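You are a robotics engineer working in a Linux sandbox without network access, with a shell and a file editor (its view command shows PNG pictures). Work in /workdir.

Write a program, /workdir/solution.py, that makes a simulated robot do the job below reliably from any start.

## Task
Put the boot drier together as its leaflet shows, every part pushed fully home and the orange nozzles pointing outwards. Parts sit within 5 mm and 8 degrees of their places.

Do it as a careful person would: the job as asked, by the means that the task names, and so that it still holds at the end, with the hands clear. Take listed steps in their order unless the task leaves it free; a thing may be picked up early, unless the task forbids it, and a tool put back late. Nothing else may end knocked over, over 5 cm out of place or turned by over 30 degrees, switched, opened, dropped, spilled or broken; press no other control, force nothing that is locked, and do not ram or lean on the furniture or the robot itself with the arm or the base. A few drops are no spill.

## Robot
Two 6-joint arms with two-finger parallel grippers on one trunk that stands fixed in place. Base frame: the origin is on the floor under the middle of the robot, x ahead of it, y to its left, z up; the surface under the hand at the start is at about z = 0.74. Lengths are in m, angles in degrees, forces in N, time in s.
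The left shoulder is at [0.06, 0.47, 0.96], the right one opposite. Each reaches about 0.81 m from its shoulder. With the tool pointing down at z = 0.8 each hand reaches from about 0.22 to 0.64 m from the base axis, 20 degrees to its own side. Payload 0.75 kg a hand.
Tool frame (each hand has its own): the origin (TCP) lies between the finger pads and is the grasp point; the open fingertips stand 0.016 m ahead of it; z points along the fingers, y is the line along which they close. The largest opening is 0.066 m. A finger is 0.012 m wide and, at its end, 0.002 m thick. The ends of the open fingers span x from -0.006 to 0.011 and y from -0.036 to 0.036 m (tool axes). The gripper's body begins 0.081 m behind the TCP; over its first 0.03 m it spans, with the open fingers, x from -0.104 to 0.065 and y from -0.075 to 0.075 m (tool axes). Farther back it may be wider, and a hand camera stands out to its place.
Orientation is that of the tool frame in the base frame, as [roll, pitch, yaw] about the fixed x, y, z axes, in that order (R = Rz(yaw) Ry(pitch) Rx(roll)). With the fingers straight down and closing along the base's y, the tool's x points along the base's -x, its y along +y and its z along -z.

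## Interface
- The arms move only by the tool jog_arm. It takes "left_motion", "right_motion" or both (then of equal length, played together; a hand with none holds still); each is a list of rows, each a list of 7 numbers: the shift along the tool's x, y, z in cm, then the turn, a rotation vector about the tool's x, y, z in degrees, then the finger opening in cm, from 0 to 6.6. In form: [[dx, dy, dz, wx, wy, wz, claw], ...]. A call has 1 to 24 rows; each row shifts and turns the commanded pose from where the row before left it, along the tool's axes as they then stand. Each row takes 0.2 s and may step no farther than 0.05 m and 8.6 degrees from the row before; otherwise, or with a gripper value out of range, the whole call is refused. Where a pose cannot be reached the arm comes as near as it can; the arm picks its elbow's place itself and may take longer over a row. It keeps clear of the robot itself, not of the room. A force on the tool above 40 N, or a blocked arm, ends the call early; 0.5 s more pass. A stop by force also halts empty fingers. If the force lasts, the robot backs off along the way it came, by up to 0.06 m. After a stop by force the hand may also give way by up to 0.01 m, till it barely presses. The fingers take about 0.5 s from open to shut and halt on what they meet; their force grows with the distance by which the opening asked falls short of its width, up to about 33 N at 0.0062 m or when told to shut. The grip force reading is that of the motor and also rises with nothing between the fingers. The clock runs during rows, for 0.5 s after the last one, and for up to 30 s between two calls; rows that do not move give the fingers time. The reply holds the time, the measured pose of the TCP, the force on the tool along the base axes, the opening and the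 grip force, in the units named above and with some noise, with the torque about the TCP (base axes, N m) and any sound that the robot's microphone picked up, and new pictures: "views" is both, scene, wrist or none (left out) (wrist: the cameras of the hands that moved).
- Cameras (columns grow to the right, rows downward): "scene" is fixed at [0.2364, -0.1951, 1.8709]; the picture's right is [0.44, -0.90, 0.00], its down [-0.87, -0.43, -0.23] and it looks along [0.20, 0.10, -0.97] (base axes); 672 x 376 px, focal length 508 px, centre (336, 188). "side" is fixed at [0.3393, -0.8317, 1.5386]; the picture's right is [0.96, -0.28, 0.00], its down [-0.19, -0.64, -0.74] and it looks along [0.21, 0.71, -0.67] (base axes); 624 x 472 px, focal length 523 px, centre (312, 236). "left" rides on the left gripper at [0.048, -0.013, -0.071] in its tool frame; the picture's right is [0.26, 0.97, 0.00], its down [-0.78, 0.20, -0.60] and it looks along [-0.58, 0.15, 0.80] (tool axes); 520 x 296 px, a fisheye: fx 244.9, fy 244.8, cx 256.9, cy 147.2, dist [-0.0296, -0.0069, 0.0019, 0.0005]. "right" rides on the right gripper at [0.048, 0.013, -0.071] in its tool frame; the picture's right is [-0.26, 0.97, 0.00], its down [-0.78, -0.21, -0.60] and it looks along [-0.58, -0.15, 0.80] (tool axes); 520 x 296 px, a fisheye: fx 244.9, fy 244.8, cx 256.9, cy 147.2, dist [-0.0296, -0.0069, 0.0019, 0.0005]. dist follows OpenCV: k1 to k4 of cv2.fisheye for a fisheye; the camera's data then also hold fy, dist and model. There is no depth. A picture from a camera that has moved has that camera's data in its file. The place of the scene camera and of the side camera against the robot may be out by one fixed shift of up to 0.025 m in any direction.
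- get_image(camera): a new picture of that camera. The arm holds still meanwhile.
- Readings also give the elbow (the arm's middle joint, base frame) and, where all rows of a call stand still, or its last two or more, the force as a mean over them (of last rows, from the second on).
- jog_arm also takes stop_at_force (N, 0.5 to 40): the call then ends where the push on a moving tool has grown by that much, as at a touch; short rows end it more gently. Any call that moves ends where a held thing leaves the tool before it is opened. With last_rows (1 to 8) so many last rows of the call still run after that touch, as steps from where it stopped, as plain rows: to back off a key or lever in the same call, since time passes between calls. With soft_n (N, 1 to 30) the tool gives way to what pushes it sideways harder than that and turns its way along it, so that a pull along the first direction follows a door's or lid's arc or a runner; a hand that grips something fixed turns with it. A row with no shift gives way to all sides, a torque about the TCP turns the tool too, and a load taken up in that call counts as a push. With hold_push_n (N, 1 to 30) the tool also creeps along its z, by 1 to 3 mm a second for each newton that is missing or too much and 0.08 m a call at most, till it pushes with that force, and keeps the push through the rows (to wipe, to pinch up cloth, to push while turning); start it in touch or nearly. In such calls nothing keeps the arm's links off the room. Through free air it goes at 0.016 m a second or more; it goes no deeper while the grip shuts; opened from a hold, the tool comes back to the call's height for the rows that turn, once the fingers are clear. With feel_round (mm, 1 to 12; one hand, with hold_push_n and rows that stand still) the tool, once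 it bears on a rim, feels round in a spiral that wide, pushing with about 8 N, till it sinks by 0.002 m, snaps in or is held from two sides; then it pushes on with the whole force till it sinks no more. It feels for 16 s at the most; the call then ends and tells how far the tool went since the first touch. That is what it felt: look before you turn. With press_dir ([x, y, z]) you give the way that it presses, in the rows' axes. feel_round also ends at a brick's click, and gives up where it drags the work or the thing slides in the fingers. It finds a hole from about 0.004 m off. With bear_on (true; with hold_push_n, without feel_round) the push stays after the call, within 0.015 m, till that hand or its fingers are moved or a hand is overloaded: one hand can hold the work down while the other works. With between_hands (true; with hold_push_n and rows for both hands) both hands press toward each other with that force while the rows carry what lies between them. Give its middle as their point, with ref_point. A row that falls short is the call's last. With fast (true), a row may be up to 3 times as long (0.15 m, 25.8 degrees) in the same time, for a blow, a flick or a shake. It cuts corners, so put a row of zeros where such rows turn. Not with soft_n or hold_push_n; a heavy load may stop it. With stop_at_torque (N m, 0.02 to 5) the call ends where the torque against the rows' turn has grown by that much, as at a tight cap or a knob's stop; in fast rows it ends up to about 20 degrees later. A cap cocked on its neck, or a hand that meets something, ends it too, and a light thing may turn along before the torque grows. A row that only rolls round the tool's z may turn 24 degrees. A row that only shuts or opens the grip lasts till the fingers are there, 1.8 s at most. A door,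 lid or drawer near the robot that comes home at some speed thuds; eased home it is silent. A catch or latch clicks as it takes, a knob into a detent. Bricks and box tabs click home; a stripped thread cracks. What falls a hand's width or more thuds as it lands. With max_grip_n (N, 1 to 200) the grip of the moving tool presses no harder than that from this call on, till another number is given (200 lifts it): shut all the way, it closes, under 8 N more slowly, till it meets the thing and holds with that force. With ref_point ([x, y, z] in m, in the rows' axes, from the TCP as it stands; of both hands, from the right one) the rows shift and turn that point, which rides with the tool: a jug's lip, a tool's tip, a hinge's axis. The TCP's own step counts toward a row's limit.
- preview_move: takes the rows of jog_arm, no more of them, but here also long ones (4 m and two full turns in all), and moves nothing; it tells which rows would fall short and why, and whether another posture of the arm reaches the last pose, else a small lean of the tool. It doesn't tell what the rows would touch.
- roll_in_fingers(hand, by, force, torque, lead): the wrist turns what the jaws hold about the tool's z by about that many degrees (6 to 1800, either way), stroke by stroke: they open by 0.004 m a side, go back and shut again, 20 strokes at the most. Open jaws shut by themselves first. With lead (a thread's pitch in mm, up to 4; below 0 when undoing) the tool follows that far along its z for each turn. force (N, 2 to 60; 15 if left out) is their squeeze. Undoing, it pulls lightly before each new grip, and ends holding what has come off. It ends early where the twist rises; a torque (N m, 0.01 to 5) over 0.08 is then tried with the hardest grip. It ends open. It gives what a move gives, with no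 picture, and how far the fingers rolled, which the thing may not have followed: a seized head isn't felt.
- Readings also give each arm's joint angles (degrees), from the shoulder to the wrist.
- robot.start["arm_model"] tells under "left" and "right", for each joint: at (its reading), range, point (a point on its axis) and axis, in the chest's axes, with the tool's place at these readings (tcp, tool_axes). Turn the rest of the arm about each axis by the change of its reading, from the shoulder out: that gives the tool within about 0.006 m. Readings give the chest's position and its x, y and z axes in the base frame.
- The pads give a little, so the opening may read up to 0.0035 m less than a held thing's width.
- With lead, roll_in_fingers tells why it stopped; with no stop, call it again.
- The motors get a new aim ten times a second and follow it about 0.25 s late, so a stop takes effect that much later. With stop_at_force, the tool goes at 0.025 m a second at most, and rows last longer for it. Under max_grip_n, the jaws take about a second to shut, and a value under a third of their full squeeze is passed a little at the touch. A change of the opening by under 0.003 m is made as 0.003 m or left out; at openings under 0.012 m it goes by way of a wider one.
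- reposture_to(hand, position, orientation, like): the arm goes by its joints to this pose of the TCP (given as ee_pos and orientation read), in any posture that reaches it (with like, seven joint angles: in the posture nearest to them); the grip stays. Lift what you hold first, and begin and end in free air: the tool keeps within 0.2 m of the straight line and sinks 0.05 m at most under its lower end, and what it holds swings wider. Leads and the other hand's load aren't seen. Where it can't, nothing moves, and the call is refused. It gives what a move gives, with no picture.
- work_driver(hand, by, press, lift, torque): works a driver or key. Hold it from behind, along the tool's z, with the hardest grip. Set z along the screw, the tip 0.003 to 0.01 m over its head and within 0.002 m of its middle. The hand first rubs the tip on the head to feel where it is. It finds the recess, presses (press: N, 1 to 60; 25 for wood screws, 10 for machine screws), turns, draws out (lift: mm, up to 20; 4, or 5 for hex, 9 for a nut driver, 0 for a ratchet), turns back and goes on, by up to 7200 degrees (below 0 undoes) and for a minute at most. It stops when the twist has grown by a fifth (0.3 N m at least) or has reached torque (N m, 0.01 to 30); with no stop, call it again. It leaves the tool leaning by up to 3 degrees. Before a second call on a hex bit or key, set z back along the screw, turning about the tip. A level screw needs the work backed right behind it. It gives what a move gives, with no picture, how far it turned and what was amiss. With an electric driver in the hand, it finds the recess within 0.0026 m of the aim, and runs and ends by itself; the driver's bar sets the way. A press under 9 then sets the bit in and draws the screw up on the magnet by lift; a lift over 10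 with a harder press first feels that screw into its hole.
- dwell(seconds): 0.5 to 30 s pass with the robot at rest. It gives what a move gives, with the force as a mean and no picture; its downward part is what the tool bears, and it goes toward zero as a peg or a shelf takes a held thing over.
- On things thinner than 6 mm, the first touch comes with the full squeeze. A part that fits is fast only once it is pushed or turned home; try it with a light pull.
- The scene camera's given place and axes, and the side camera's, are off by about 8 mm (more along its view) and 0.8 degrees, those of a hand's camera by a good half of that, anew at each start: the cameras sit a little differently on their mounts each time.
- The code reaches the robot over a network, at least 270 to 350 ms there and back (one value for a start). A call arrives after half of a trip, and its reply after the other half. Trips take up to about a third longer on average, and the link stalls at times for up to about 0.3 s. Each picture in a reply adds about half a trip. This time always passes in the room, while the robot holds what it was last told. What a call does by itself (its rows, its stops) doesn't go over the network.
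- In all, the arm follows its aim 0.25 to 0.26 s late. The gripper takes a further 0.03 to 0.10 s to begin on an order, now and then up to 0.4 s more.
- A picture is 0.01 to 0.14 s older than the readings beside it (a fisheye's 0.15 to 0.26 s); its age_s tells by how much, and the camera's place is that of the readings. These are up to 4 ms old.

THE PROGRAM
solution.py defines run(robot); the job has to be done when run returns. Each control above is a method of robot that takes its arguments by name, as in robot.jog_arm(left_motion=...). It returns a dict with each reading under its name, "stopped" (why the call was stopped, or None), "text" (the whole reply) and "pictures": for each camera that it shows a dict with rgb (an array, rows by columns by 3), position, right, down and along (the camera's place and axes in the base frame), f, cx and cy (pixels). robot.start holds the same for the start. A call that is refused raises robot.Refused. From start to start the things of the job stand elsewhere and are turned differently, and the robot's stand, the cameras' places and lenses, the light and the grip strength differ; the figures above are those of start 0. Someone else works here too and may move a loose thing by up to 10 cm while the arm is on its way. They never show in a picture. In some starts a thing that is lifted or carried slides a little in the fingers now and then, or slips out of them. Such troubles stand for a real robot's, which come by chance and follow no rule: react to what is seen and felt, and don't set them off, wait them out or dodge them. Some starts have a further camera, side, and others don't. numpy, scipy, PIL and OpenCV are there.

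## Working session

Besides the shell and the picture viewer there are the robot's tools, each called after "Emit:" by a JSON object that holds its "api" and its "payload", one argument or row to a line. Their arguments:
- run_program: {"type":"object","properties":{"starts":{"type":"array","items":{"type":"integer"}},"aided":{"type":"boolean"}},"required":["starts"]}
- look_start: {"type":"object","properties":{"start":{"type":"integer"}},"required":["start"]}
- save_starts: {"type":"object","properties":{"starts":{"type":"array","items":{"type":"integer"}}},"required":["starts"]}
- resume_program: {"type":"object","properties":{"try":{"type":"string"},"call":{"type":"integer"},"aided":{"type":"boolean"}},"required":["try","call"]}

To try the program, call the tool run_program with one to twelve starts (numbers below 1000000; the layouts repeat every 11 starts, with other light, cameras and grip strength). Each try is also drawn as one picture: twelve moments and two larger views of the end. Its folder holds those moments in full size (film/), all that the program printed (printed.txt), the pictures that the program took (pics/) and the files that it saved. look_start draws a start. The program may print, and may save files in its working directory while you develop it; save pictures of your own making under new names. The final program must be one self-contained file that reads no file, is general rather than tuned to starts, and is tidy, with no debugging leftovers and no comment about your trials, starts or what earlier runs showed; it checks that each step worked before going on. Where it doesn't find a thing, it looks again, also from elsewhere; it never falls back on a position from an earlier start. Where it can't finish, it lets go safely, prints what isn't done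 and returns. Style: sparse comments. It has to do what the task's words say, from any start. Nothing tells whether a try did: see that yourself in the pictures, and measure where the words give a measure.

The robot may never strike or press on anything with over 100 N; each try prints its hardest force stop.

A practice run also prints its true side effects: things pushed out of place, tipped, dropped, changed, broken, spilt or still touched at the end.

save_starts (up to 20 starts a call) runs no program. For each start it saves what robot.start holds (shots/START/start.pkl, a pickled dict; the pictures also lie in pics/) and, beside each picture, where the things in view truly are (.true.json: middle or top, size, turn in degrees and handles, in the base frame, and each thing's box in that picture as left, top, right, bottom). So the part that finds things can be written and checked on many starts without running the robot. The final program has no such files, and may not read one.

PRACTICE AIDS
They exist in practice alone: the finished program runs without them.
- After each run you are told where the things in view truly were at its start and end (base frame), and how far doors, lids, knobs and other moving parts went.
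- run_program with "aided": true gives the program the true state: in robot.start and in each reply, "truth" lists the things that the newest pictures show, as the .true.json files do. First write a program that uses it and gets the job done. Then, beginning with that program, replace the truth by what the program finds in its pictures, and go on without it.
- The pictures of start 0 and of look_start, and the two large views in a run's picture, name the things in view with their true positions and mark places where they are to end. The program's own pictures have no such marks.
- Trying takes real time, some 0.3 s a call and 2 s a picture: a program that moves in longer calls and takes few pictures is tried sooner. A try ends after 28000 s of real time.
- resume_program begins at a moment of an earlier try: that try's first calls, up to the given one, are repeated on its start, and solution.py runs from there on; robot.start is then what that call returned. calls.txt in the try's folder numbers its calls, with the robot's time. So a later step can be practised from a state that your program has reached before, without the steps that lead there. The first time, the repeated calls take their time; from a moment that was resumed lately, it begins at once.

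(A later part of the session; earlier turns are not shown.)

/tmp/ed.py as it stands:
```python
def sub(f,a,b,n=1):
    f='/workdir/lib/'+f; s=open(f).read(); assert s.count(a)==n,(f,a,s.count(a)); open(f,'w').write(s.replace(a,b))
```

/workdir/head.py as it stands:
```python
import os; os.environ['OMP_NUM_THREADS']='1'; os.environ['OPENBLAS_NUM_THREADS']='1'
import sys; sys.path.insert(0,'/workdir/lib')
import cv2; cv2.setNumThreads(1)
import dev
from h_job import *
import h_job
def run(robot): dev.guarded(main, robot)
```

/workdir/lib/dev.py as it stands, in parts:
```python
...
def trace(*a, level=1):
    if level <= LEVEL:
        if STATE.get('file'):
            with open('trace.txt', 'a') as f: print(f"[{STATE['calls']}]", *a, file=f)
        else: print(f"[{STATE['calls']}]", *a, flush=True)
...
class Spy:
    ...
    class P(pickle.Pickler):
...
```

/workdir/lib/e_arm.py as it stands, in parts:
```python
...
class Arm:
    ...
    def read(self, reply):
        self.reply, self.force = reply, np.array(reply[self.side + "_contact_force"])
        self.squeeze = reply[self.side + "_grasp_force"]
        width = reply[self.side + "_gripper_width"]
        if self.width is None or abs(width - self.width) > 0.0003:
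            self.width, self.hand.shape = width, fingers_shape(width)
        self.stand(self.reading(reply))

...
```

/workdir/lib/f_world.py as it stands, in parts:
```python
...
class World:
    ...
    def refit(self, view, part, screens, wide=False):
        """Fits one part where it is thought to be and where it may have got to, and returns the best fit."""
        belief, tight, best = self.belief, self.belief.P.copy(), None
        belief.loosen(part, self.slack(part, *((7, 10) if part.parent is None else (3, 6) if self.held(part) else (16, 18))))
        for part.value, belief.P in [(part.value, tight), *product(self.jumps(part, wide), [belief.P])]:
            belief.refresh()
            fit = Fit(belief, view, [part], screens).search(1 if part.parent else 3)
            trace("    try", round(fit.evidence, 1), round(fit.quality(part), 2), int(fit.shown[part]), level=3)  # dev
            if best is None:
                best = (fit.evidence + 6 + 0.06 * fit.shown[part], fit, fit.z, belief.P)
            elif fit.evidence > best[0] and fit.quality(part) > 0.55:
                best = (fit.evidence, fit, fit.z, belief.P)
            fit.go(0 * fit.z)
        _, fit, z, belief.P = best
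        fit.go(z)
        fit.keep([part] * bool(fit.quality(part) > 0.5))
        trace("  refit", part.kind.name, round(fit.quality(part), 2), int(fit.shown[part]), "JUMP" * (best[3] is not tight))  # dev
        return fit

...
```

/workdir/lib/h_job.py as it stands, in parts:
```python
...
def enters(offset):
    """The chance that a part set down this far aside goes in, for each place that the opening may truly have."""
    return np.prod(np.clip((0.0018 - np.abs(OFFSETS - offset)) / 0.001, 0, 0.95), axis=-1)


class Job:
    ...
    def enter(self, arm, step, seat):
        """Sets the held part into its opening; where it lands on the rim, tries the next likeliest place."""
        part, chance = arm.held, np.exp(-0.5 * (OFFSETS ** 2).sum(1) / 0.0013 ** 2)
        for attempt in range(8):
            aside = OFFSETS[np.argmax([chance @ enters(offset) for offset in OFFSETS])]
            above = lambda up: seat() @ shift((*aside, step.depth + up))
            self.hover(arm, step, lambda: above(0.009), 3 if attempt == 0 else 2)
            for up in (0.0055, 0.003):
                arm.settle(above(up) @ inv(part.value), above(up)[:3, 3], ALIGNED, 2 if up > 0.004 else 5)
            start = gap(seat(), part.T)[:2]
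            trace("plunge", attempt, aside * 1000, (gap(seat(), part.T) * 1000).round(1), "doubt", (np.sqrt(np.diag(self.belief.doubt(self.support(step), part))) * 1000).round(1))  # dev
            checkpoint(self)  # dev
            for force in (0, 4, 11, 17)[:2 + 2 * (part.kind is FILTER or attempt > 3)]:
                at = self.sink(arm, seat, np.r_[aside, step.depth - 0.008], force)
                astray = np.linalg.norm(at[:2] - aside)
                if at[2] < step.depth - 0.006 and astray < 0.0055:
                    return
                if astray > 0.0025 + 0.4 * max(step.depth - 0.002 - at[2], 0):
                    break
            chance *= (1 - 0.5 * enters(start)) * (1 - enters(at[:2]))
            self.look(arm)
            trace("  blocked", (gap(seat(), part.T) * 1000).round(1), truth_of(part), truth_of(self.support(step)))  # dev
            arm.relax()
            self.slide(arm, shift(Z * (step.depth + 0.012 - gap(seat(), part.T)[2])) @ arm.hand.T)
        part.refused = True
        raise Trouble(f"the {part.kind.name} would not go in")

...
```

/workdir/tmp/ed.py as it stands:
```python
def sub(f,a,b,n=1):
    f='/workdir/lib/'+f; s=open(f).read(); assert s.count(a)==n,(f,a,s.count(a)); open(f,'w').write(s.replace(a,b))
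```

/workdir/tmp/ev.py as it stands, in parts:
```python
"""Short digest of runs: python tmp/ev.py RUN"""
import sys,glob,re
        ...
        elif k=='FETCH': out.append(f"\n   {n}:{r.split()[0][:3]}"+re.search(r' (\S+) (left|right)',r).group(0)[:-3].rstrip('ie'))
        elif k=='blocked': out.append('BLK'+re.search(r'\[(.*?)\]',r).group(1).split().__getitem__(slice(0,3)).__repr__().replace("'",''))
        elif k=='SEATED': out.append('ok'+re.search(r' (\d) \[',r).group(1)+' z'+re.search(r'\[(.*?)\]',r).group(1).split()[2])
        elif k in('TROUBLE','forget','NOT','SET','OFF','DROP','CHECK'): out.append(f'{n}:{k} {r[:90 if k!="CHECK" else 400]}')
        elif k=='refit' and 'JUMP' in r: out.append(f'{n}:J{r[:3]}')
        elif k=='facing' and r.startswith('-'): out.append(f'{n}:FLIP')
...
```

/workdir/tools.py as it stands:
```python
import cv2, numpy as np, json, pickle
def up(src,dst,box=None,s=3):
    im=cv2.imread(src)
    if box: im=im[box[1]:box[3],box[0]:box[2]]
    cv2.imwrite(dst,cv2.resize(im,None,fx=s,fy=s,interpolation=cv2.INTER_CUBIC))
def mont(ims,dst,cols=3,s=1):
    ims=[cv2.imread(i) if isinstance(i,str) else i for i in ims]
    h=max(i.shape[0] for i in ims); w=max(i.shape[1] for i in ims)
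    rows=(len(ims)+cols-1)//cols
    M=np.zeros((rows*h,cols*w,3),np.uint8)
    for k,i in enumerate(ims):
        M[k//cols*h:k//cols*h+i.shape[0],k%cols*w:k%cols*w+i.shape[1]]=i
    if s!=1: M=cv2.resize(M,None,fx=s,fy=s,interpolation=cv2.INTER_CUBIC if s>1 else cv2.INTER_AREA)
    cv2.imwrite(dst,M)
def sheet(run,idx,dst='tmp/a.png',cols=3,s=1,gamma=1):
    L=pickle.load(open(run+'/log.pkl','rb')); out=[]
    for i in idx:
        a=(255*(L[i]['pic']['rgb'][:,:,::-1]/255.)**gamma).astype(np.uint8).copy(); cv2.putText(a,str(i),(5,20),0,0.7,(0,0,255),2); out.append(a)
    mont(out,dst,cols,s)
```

View /workdir/runs/023_start34/film.png

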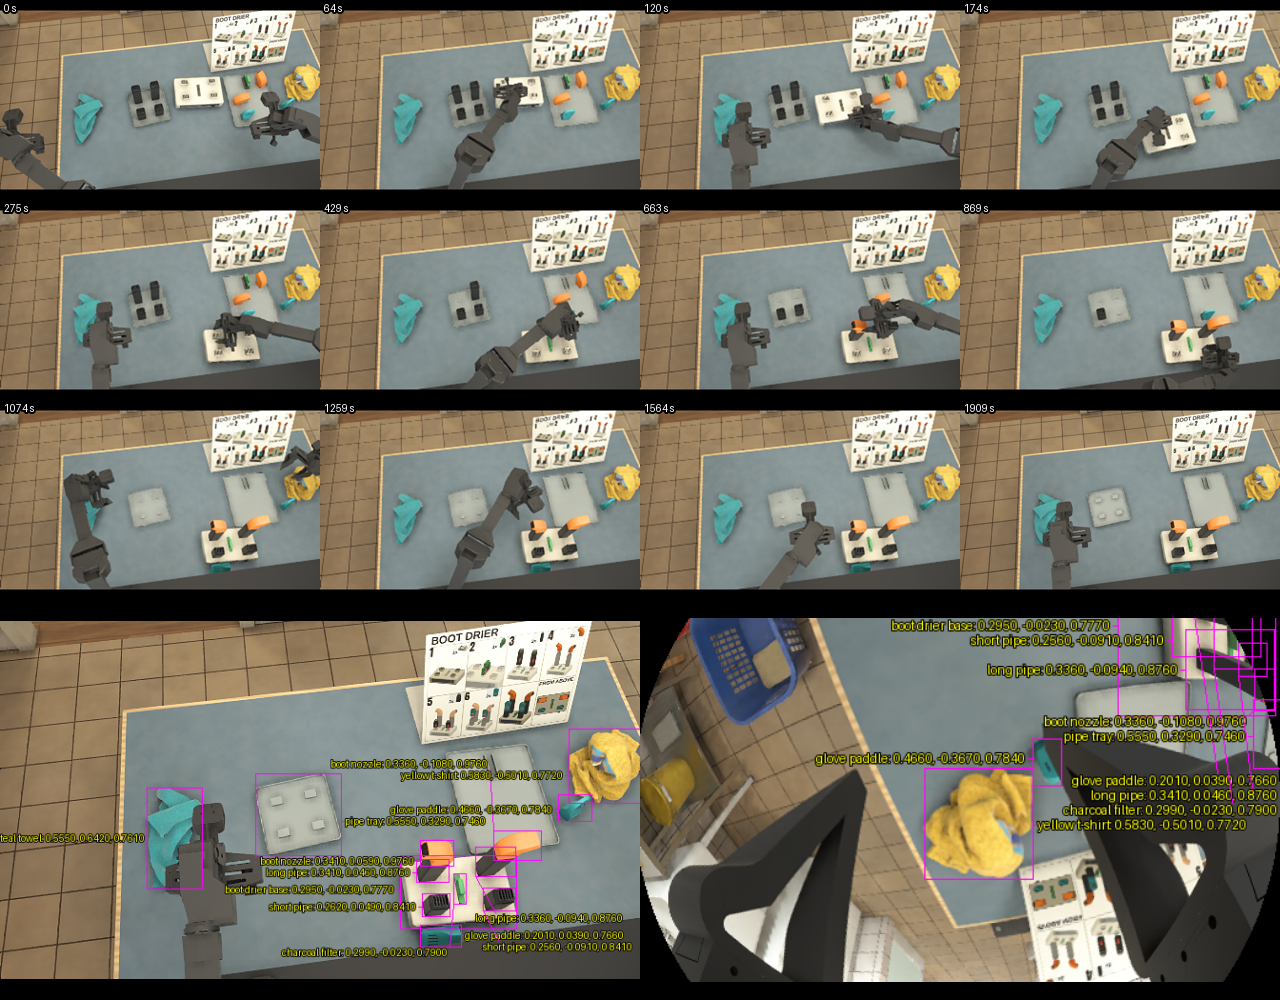

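```bash
cd /workdir; cat > tmp/tr.sh <<'E'
#!/bin/bash
# tr.sh RUN START FROM TO [pattern to drop]
awk -F'[][]' -v a=$3 -v b=$4 '$2>=a && $2<=b' /workdir/runs/$1_start$2/trace.txt | grep -Ev "${5:- off }" | sed -E 's/ +/ /g; s/\[ /[/g' | cut -c1-${W:-170}
E
chmod +x tmp/tr.sh; tmp/tr.sh 023 31 252 381 ' off |track'; echo; tmp/tr.sh 023 34 470 487 xxx
```

```text
[252] refit long pipe 0.67 116 
[252] DELIVER long pipe 0.0
[254] refit long pipe 0.67 118 
[258] refit long pipe 0.68 119 
[258] hover [-0.4 -2.3 2.6 -12.9 -0.1 1.8]
[262] refit long pipe 0.68 120 
[262] hover [-0.8 1.4 -1.1 4.4 3.7 0.4]
[264] refit long pipe 0.67 120 
[264] hover [0. -0.1 -0.6 2. 2.6 -0.5]
[270] plunge 0 [0. 0.] [0.3 0.1 20.5 -4. 6.3 -0.6] doubt [1. 1. 0.8 7.1 4.4 7.4]
[271] sink 9.8 0 [-1.3 -3. 17.6 -13.2 9.3 -3.2] [-0.8 0.9 9.4] 0.0409
[272] refit long pipe 0.68 122 
[272] blocked [-1.4 -1.4 18. -2. 8.8 -6.2] 
[278] refit long pipe 0.67 122 
[278] hover [1.4 -0.7 1.3 -3.2 -13.1 -2.7]
[282] refit long pipe 0.67 122 
[282] hover [0.4 0.2 0.3 -4.6 -2.8 1.9]
[289] plunge 1 [-0.25 0. ] [-2.9 -0.9 19.9 -1.3 -5.4 3.6] doubt [1. 0.9 0.8 7.1 4.3 7. ]
[290] sink 9.8 0 [-1.7 -2.1 18.1 -15. 8.3 3.8] [2.9 -6.7 5.7] 0.0409
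[291] refit long pipe 0.7 121 
[291] blocked [-1.8 -2.1 18.4 -14.9 8.5 3.3] 
[297] refit long pipe 0.7 121 
[297] hover [0.7 0.6 -0.3 8.2 8.5 -0.3]
[304] plunge 2 [0. 0.25] [-0.3 0.6 19.8 -5.9 16.7 -9.6] doubt [1.1 1. 0.9 7.2 4.6 7. ]
[305] sink 9.8 0 [-3.7 -2.5 18.2 -11.3 8.2 0.7] [-3.5 8.3 4. ] 0.0409
[306] refit long pipe 0.7 121 
[306] blocked [-3.7 -2.1 18.4 -9.4 9.1 -0.4] 
[312] refit long pipe 0.7 120 
[312] hover [0.2 0.5 -0.5 -10.8 -0.7 -6.7]
[319] plunge 3 [0.75 -0.5 ] [2.1 -1.5 20. 1.5 -24.7 6.5] doubt [1. 0.9 0.8 7.1 4.3 6.8]
[320] sink 9.8 0 [-1. -3.8 18.1 -14.6 9.8 -2.2] [2.7 -7. 6.4] 0.0409
[321] refit long pipe 0.7 114 
[321] blocked [-1.1 -2.9 18.3 -7.6 9.5 -2.8] 
[327] refit long pipe 0.7 114 
[327] hover [-0.6 -1.2 -0.5 -0.1 -3.4 -2.8]
[331] refit long pipe 0.7 114 
[331] hover [-0.7 1.1 -0.4 4.4 -4.3 3. ]
[335] plunge 4 [0.25 -0.25] [0.4 -0.5 21.4 2.3 -8.7 4.4] doubt [1. 0.9 0.7 7.4 4.2 6.8]
[336] sink 9.8 0 [-1.7 -5.3 17.5 -11. 3.8 -3.8] [1.9 -2.9 11.3] 0.0409
[337] refit long pipe 0.74 116 
[337] blocked [-1.1 -5.4 17.8 -15. -1.6 -2.7] 
[343] refit long pipe 0.75 118 
[343] hover [-1.1 0.7 -0.8 -6.2 -0.2 -6.3]
[347] refit long pipe 0.74 119 
[347] hover [1.6 -0.8 0.1 -12.7 -7.7 -4.8]
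[354] plunge 5 [-0.5 0.75] [-1.7 -0.4 20.3 4.6 -15.9 0.5] doubt [1. 1.1 0.8 8.2 4.4 7.1]
[355] sink 9.8 0 [-2.7 -1. 17.7 -7.8 8.8 1. ] [1.2 -7.5 5.2] 0.0409
[356] refit long pipe 0.74 118 
[356] blocked [-2.7 -0.9 18. -8.9 8.2 2.7] 
[362] refit long pipe 0.75 118 
[362] hover [-0.9 1.5 -1.3 -2. -0.1 -5.2]
[364] refit long pipe 0.74 117 
[364] hover [0.4 -0.4 0.2 -9.4 -6.1 -5.6]
[367] plunge 6 [0.75 1. ] [0.7 0.4 21.9 7.3 -13.1 2. ] doubt [0.9 1. 0.7 8. 4.2 6.9]
[368] sink 9.8 0 [0.8 -0.4 15.5 -6.7 2.2 -3.3] [3.8 -8.1 4.1] 0.0409
[369] sink 9.8 4 [0.6 -0.6 15.3 -10.5 5.3 -6.3] [-1.7 2.2 12.6] 0.0409
[370] sink 9.8 11 [1.5 1.8 4.3 5.4 -10.1 -7.5] [0. 0.3 5.3] 0.0409
[371] sink 0.0 4 [1.6 2. -0.4 1.1 -3.9 -13. ] [3.8 -9.1 3.1] 0.0409
[372] sink -0.4 4 [1.6 2. -0.5 1.1 -3.9 -11.2] [1.5 -1.6 2.8] 0.0409
[373] sink -0.5 14 [1.5 2. -0.6 1.1 -3.9 -11.2] [1.5 -4.6 12.8] 0.0409
[374] sink -0.6 23 [1.6 1.8 -0.6 -0.9 -2.5 -10. ] [2.8 -4.5 18.2] 0.0409
[375] sink -0.6 27 [1.5 1.8 -0.7 1. -2.4 -10.1] [-0.3 2. 20.4] 0.0409
[376] sink -0.7 30 [1.4 1.8 -0.7 1. -2.4 -10.1] [2.6 -1.8 23.1] 0.0412
[377] sink -0.7 2 [1.6 1.6 -0.5 -0.8 -2.4 -10. ] [1.5 -1.2 0. ] 0.0412
[381] refit long pipe 0.85 195 
[381] SEATED long pipe 1 [-0. 0.2 -0.2 4.3 0.5 3.9] 
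[381] FETCH nozzle 1.7 right [0.571 -0.404 0.757] 62 [0.643 0. -0.766] 0.0625

[470] track [('filte', 0.74, 19), ('short', 0.82, 14), ('long ', 0.92, 61), ('base', 0.91, 52)] 0.8
[470] refit paddle 0.66 68 
[470] DELIVER paddle 0.4
[472] off [-1.448 -0.135 -0.775 -0.895 1.134 0.689] q [59.833 18.784 87.763 27.648 43.226 137.465] [59.9, 18.7, 0.0, 87.9, 27.7, 43.1, 137.4]
[472] DROP paddle 1 [0.283 0.041 0.922]
[474] TROUBLE test drop
[477] OFF [-2.297 4.18 4.052 -1.136 -8.47 0.912] q [75.727 20.813 92.615 -23.132 62.876 -100.571] [75.7, 20.8, 0.0, 92.6, -23.2, 62.9, -100.7]
[477] TROUBLE the left arm did not get there: something is in its way
[480] off [-0.889 1.369 1.329 0.473 0.205 -0.791] q [77.134 18.002 89.893 -21.523 71.551 -102.273] [77.2, 18.0, 0.0, 89.9, -21.6, 71.6, -102.3]
[483] >> jog_arm stopped in row 9 (right hand): the held thing left the tool; the commanded pose is now the measured one []
[483] TROUBLE the right arm did not get there: stopped in row 9 (right hand): the held thing left the tool; the commanded pose is now the measured one
[486] off [-0.492 0.64 1.004 -0.064 0.269 -0.034] q [79.516 13.749 83.753 -21.213 80.895 -102.973] [79.5, 13.8, 0.0, 83.7, -21.3, 80.9, -103.0]
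[487] forget paddle [0.25 0.058 0.999]
```

```bash
cd /workdir; tmp/tr.sh 023 31 444 456; echo; tmp/tr.sh 023 32 40 62; echo;  tmp/tr.sh 023 34 100 120; grep -h JUMP runs/023_start3*/trace.txt | tr '\n' ' '
```

```text
[444] gripped nozzle 0.0333 0.0345 32.5
[446] track [('paddl', 0.86, 73), ('long ', 0.87, 23)] 0.5
[446] refit nozzle 0.85 142 
[446] DELIVER nozzle 0.0
[449] track [('long ', 0.86, 54), ('short', 0.63, 62)] 0.7
[449] refit nozzle 0.84 142 
[449] TROUBLE the base is not where it was
[453] track [('base', 0.92, 221), ('long ', 0.79, 65), ('long ', 0.91, 83), ('short', 0.85, 31), ('filte', 0.76, 26), ('nozzl', 0.91, 52)] 1.9
[453] DELIVER nozzle 0.0
[456] track [('long ', 0.94, 50), ('short', 0.58, 64)] 0.4
[456] refit nozzle 0.85 142 

[40] grasp miss [-0.748 -0.567 -0.708 -3.95 3.804 1.224]
[41] gripped base 0.0352 0.0345 23.0
[43] track [('base', 0.88, 333), ('long ', 0.68, 29)] 11.7
[43] facing 1.9 -87
[43] hauled [13. -23. -0. 7. 2. -93.] crept [-9. -0. -1. -39. 5. 44.] [16. -4. 0.4] 0.0359 10.6
[47] track [('base', 0.92, 483), ('long ', 0.89, 32)] 2.4
[47] facing 1.9 -87
[47] base left [-0.168 0.283 -0. 0.001 -0.003 0.06 ]
[47] haul left [0.07 -0.044 0.075] [0. 0.5 -0.866] [1. 0. 0.] 3
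[49] track [('base', 0.97, 251), ('nozzl', 0.92, 59), ('filte', 0.85, 51), ('nozzl', 0.79, 52), ('paddl', 0.85, 30)] 3.3
[49] facing 1.73 -87
[52] track [('base', 0.06, 263), ('nozzl', 0.91, 49), ('filte', 0.87, 48), ('nozzl', 0.78, 12)] 0.6
[52] refit base 0.06 264 
[56] track [('base', 0.05, 421), ('nozzl', 0.93, 49), ('paddl', 0.88, 25), ('filte', 0.79, 17), ('long ', 0.93, 34), ('long ', 0.94, 58), ('short', 0.88, 35), ('nozzl', 0
[56] refit base 0.05 421 
[56] forget base [0.585 0.147 0.74 ]
[58] track [('long ', 0.9, 31), ('short', 0.75, 12)] 0.8
[58] probe base [0.512 0.176 0.74 ] 0 -85 0.87 386 0.87 1.0 200.2 True
[60] track [('nozzl', 0.75, 13), ('long ', 0.92, 45), ('short', 0.86, 15), ('base', 0.93, 476)] 3.6
[60] base left [-0.194 0.21 -0. 0. 0.001 0.087]
[60] haul left [0.07 0.036 0.075] [0. 0.5 -0.866] [1. 0. 0.] 3

[101] track [('base', 0.91, 438)] 0.2
[101] hauled [1. -24. -0. 4. -4. 83.] crept [-7. -1. -1. 37. -12. -26.] [2.5 -15. 6.4] 0.0355 22.0
[105] track [('base', 0.93, 499)] 0.9
[105] base left [-0.075 0.023 0. -0.001 0.004 -0.083]
[105] haul right [0.073 -0.04 0.076] [-0.342 0. -0.94 ] [0. -1. 0.] 2
[107] track [('base', 0.83, 428), ('short', 0.9, 21)] 1.5
[111] track [('base', 0.08, 398), ('short', 0.83, 18), ('short', 0.89, 34)] 0.0
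[111] refit base 0.08 400 
[115] track [('base', 0.01, 286), ('paddl', 0.61, 77), ('short', 0.89, 57), ('nozzl', 0.91, 40)] 2.3
[115] refit base 0.01 286 
[115] forget base [0.323 0.06 0.74 ]
[115] probe base [0.308 -0.036 0.74 ] 0 85 0.84 319 0.66 1.0 155.5 True
[115] facing -5.0 85
[118] track [('paddl', 0.81, 65), ('short', 0.86, 17), ('nozzl', 0.86, 26), ('base', 0.79, 452)] 1.9
[118] base left [0.02 0.01 -0. -0.001 -0.001 -0.06 ]
[118] haul right [-0.067 0.04 0.076] [-0.342 0. -0.94 ] [0. 1. 0.] 1
[120] track [('paddl', 0.55, 15), ('base', 0.96, 556)] 1.8
[217]   refit filter 0.76 54 JUMP [260]   refit long pipe 0.89 164 JUMP [298]   refit long pipe 0.74 100 JUMP [306]   refit long pipe 0.78 172 JUMP [323]   refit long pipe 0.82 178 JUMP [508]   refit short pipe 0.55 57 JUMP [527]   refit short pipe 0.72 34 JUMP [670]   refit short pipe 0.57 27 JUMP [729]   refit paddle 0.81 37 JUMP [230]   refit long pipe 0.81 82 JUMP [413]   refit nozzle 0.77 131 JUMP [448]   refit short pipe 0.8 178 JUMP [514]   refit short pipe 0.89 88 JUMP [187]   refit long pipe 0.75 159 JUMP [363]   refit nozzle 0.77 133 JUMP 
```

```bash
cd /workdir; cat > tmp/jm.py <<'E'
import sys,glob,os; sys.path[:0]=['/workdir']
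import tools
run=sys.argv[1]; fs=[]
for a in sys.argv[2:]:
    s,c=a.split(':'); d=f'/workdir/runs/{run}_start{s}/dbg'
    ns=sorted(int(f[:-4]) for f in os.listdir(d)); k=ns.index(int(c))
    fs+=[f'{d}/{n:03d}.jpg' for n in ns[k-1:k+1]]
tools.mont(fs,'/workdir/tmp/m.png',4,0.45)
E
python tmp/jm.py 023 34:187 32:230 32:413 32:448 34:363 30:508 31:729 30:323
```

```text
(no output)
```

View /workdir/tmp/m.png

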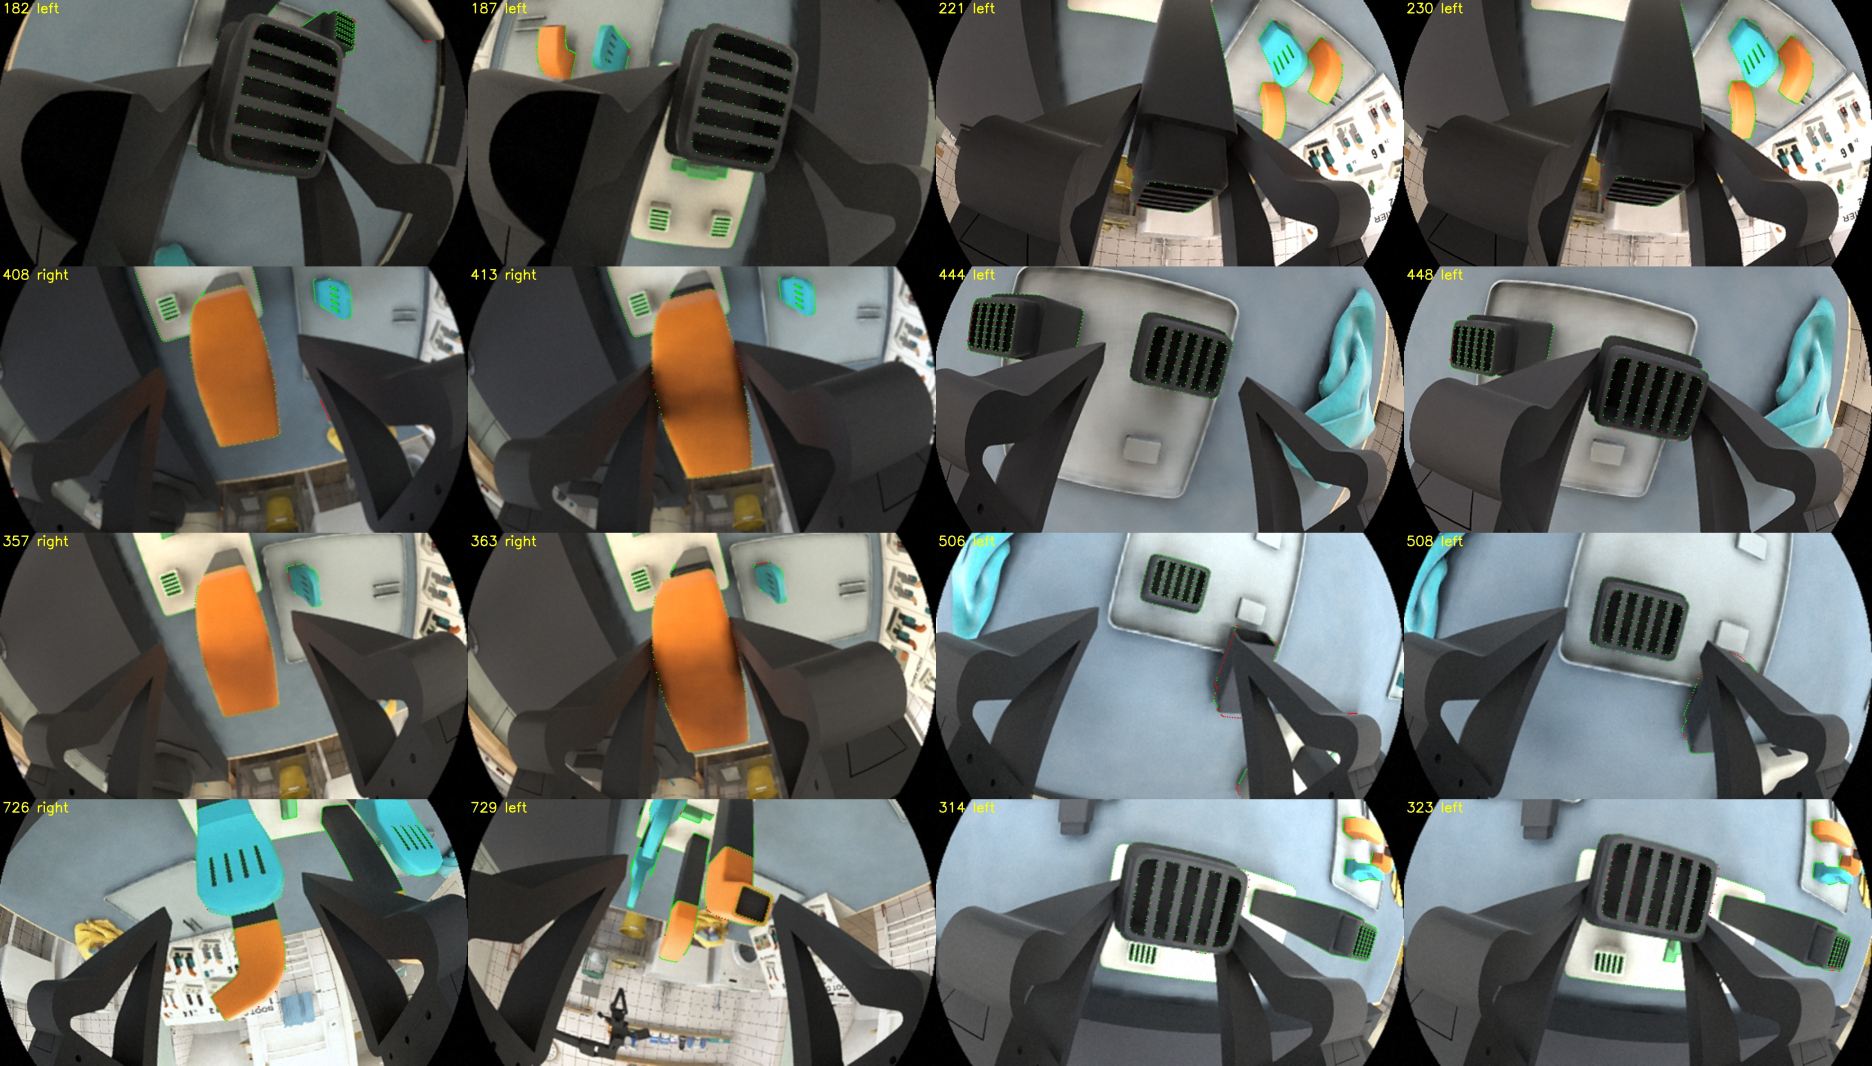

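```bash
cd /workdir; tmp/tr.sh 023 30 170 244 ' off |track|facing'
```

```text
[170] gripped filter 0.0108 0.0115 32.6
[172] refit filter 0.77 57 
[172] DELIVER filter 3.5
[175] refit filter 0.74 56 
[179] refit filter 0.77 56 
[179] hover [0.4 0. 1.1 2.4 -8.6 0.9]
[182] plunge 0 [0. 0.] [-0.7 -0.1 37.3 3.3 0.1 7.9] doubt [0.7 1.4 0.7 20.6 9.5 8.3]
[183] sink 27.0 0 [1.8 -2. 33.6 -14.9 -7.2 8.8] [-3.1 -7.8 9.3] 0.0108
[184] refit filter 0.78 55 
[184] blocked [2. -1.9 33.8 -8.7 -8.2 7. ] 
[190] refit filter 0.78 55 
[190] hover [0.7 -1.2 -1.6 -4.9 -5. 0.9]
[194] refit filter 0.78 55 
[194] hover [0.6 0.2 -1.7 -5. -17.4 -1. ]
[201] plunge 1 [0.25 0.5 ] [0.5 0.4 36.7 15.9 0.7 0.7] doubt [0.7 1.2 0.7 18. 7.9 7. ]
[202] sink 27.0 0 [2.2 -1.1 33.1 -11.6 -2.4 8.3] [0.1 4.3 10.5] 0.0108
[203] refit filter 0.79 55 
[203] blocked [2.1 -1.5 33.5 -11.8 -2.9 7.3] 
[209] refit filter 0.79 55 
[209] hover [0. 0. -1.9 -3.9 -9.3 4. ]
[213] plunge 2 [-0.5 -0.25] [-0.7 -0.8 38. 13.5 2.5 -0.9] doubt [0.6 1.2 0.6 17.5 7.5 6.6]
[214] sink 27.0 0 [1.7 -0.4 33. -6.8 -1.7 5.6] [0.8 1.6 11.1] 0.0108
[215] sink 27.0 4 [1.9 1.9 31. -5.3 -4.5 3.4] [-2.3 3.9 12.4] 0.0108
[216] sink 27.0 11 [1.2 8.6 24.4 11.9 1.7 9.6] [-4.1 1.3 14.1] 0.0108
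[217] refit filter 0.76 54 JUMP
[217] blocked [0.7 -4.1 25.9 -238.4 4.2 12.6] 
[223] refit filter 0.73 54 
[223] hover [-0.9 0.2 -0.4 0.2 6.7 -3.7]
[229] plunge 3 [0. 1.] [-0.2 1.4 38.6 4.7 9.9 1.4] doubt [0.9 1.2 0.7 22.5 12.3 8.8]
[230] sink 27.0 0 [1.2 1.6 27.7 -0.8 -0.2 -2.5] [0.9 4.5 6.4] 0.0108
[231] sink 19.7 4 [1.3 1.5 25.9 -2.4 -3.6 -2. ] [-1.3 1.8 13.7] 0.0108
[232] sink 17.9 14 [0.5 2. 14.7 -1.3 3.5 1.6] [-2.2 -3.7 11.8] 0.0108
[233] sink 6.7 14 [1. 1.3 7.9 0.7 -4.7 -2.4] [2.9 4. 16.7] 0.0108
[234] sink 0.0 14 [0.6 0.8 1.1 0. 0.6 -3.5] [0.5 3. 16.2] 0.0108
[235] sink 0.0 14 [0.6 0.7 0.5 0.1 0.5 -1.8] [0.5 2.8 11.5] 0.0108
[236] sink 0.0 24 [0.3 0.9 -1.8 2.2 -4.5 -1. ] [-0.7 0. 15.2] 0.0108
[237] sink -1.8 24 [0. 0.5 -2.2 3.5 2.5 -2.1] [-1.7 -1.9 20.1] 0.0108
[238] sink -2.2 27 [0.4 0.2 -2.2 -1.3 -6.2 -0.7] [6.3 11.7 16.2] 0.0108
[239] sink -2.2 30 [0.3 -0.3 -2.9 1.9 -0.8 -3.2] [-0.9 -4.4 23.8] 0.0108
[240] sink -2.9 2 [0. -0.9 -2.6 -1.6 -2.7 -2.9] [4.6 8.8 2.6] 0.0108
[244] refit filter 0.83 41 
[244] SEATED filter 1 [-0.1 0.2 -1.6 0.2 0.3 -3.1] 
[244] FETCH long pipe 0.0 left [0.594 0.248 0.743] 0 [-0.5 0. -0.866] 0.062
```

```bash
cd /workdir; python - <<'E'
import sys; sys.path[:0]=['/workdir/tmp']
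from ed import sub
H='h_job.py'; W='f_world.py'
sub(H,"/ 0.0013 ** 2)\n        for attempt in range(8):","/ 0.0016 ** 2)\n        for attempt in range(10):")
sub(H,"(1 - 0.5 * enters(start))","(1 - 0.8 * enters(start))")
sub(W,'''        belief, tight, best = self.belief, self.belief.P.copy(), None
''','''        belief, tight, best = self.belief, self.belief.P.copy(), None
        was = part.value  # dev
''')
sub(W,'''"JUMP" * (best[3] is not tight))''','''f"JUMP{(gap(was, part.value) * 1000).round().astype(int).tolist()}".replace(" ", "") * (best[3] is not tight))''')
s=open('tmp/ev.py').read().replace("out.append(f'{n}:J{r[:3]}')","out.append(f'{n}:J{r[:3]}'+r.split('JUMP')[1])").replace("elif k=='blocked': out.append('BLK'+","elif k=='blocked': out.append('B') if 1 else ('BLK'+").replace("r[:90 if k!=\"CHECK\" else 400]","r[:70 if k!=\"CHECK\" else 0]")
open('tmp/ev.py','w').write(s)
E
cat head.py - > solution.py <<< 'main=h_job.run'
```

```text
(no output)
```

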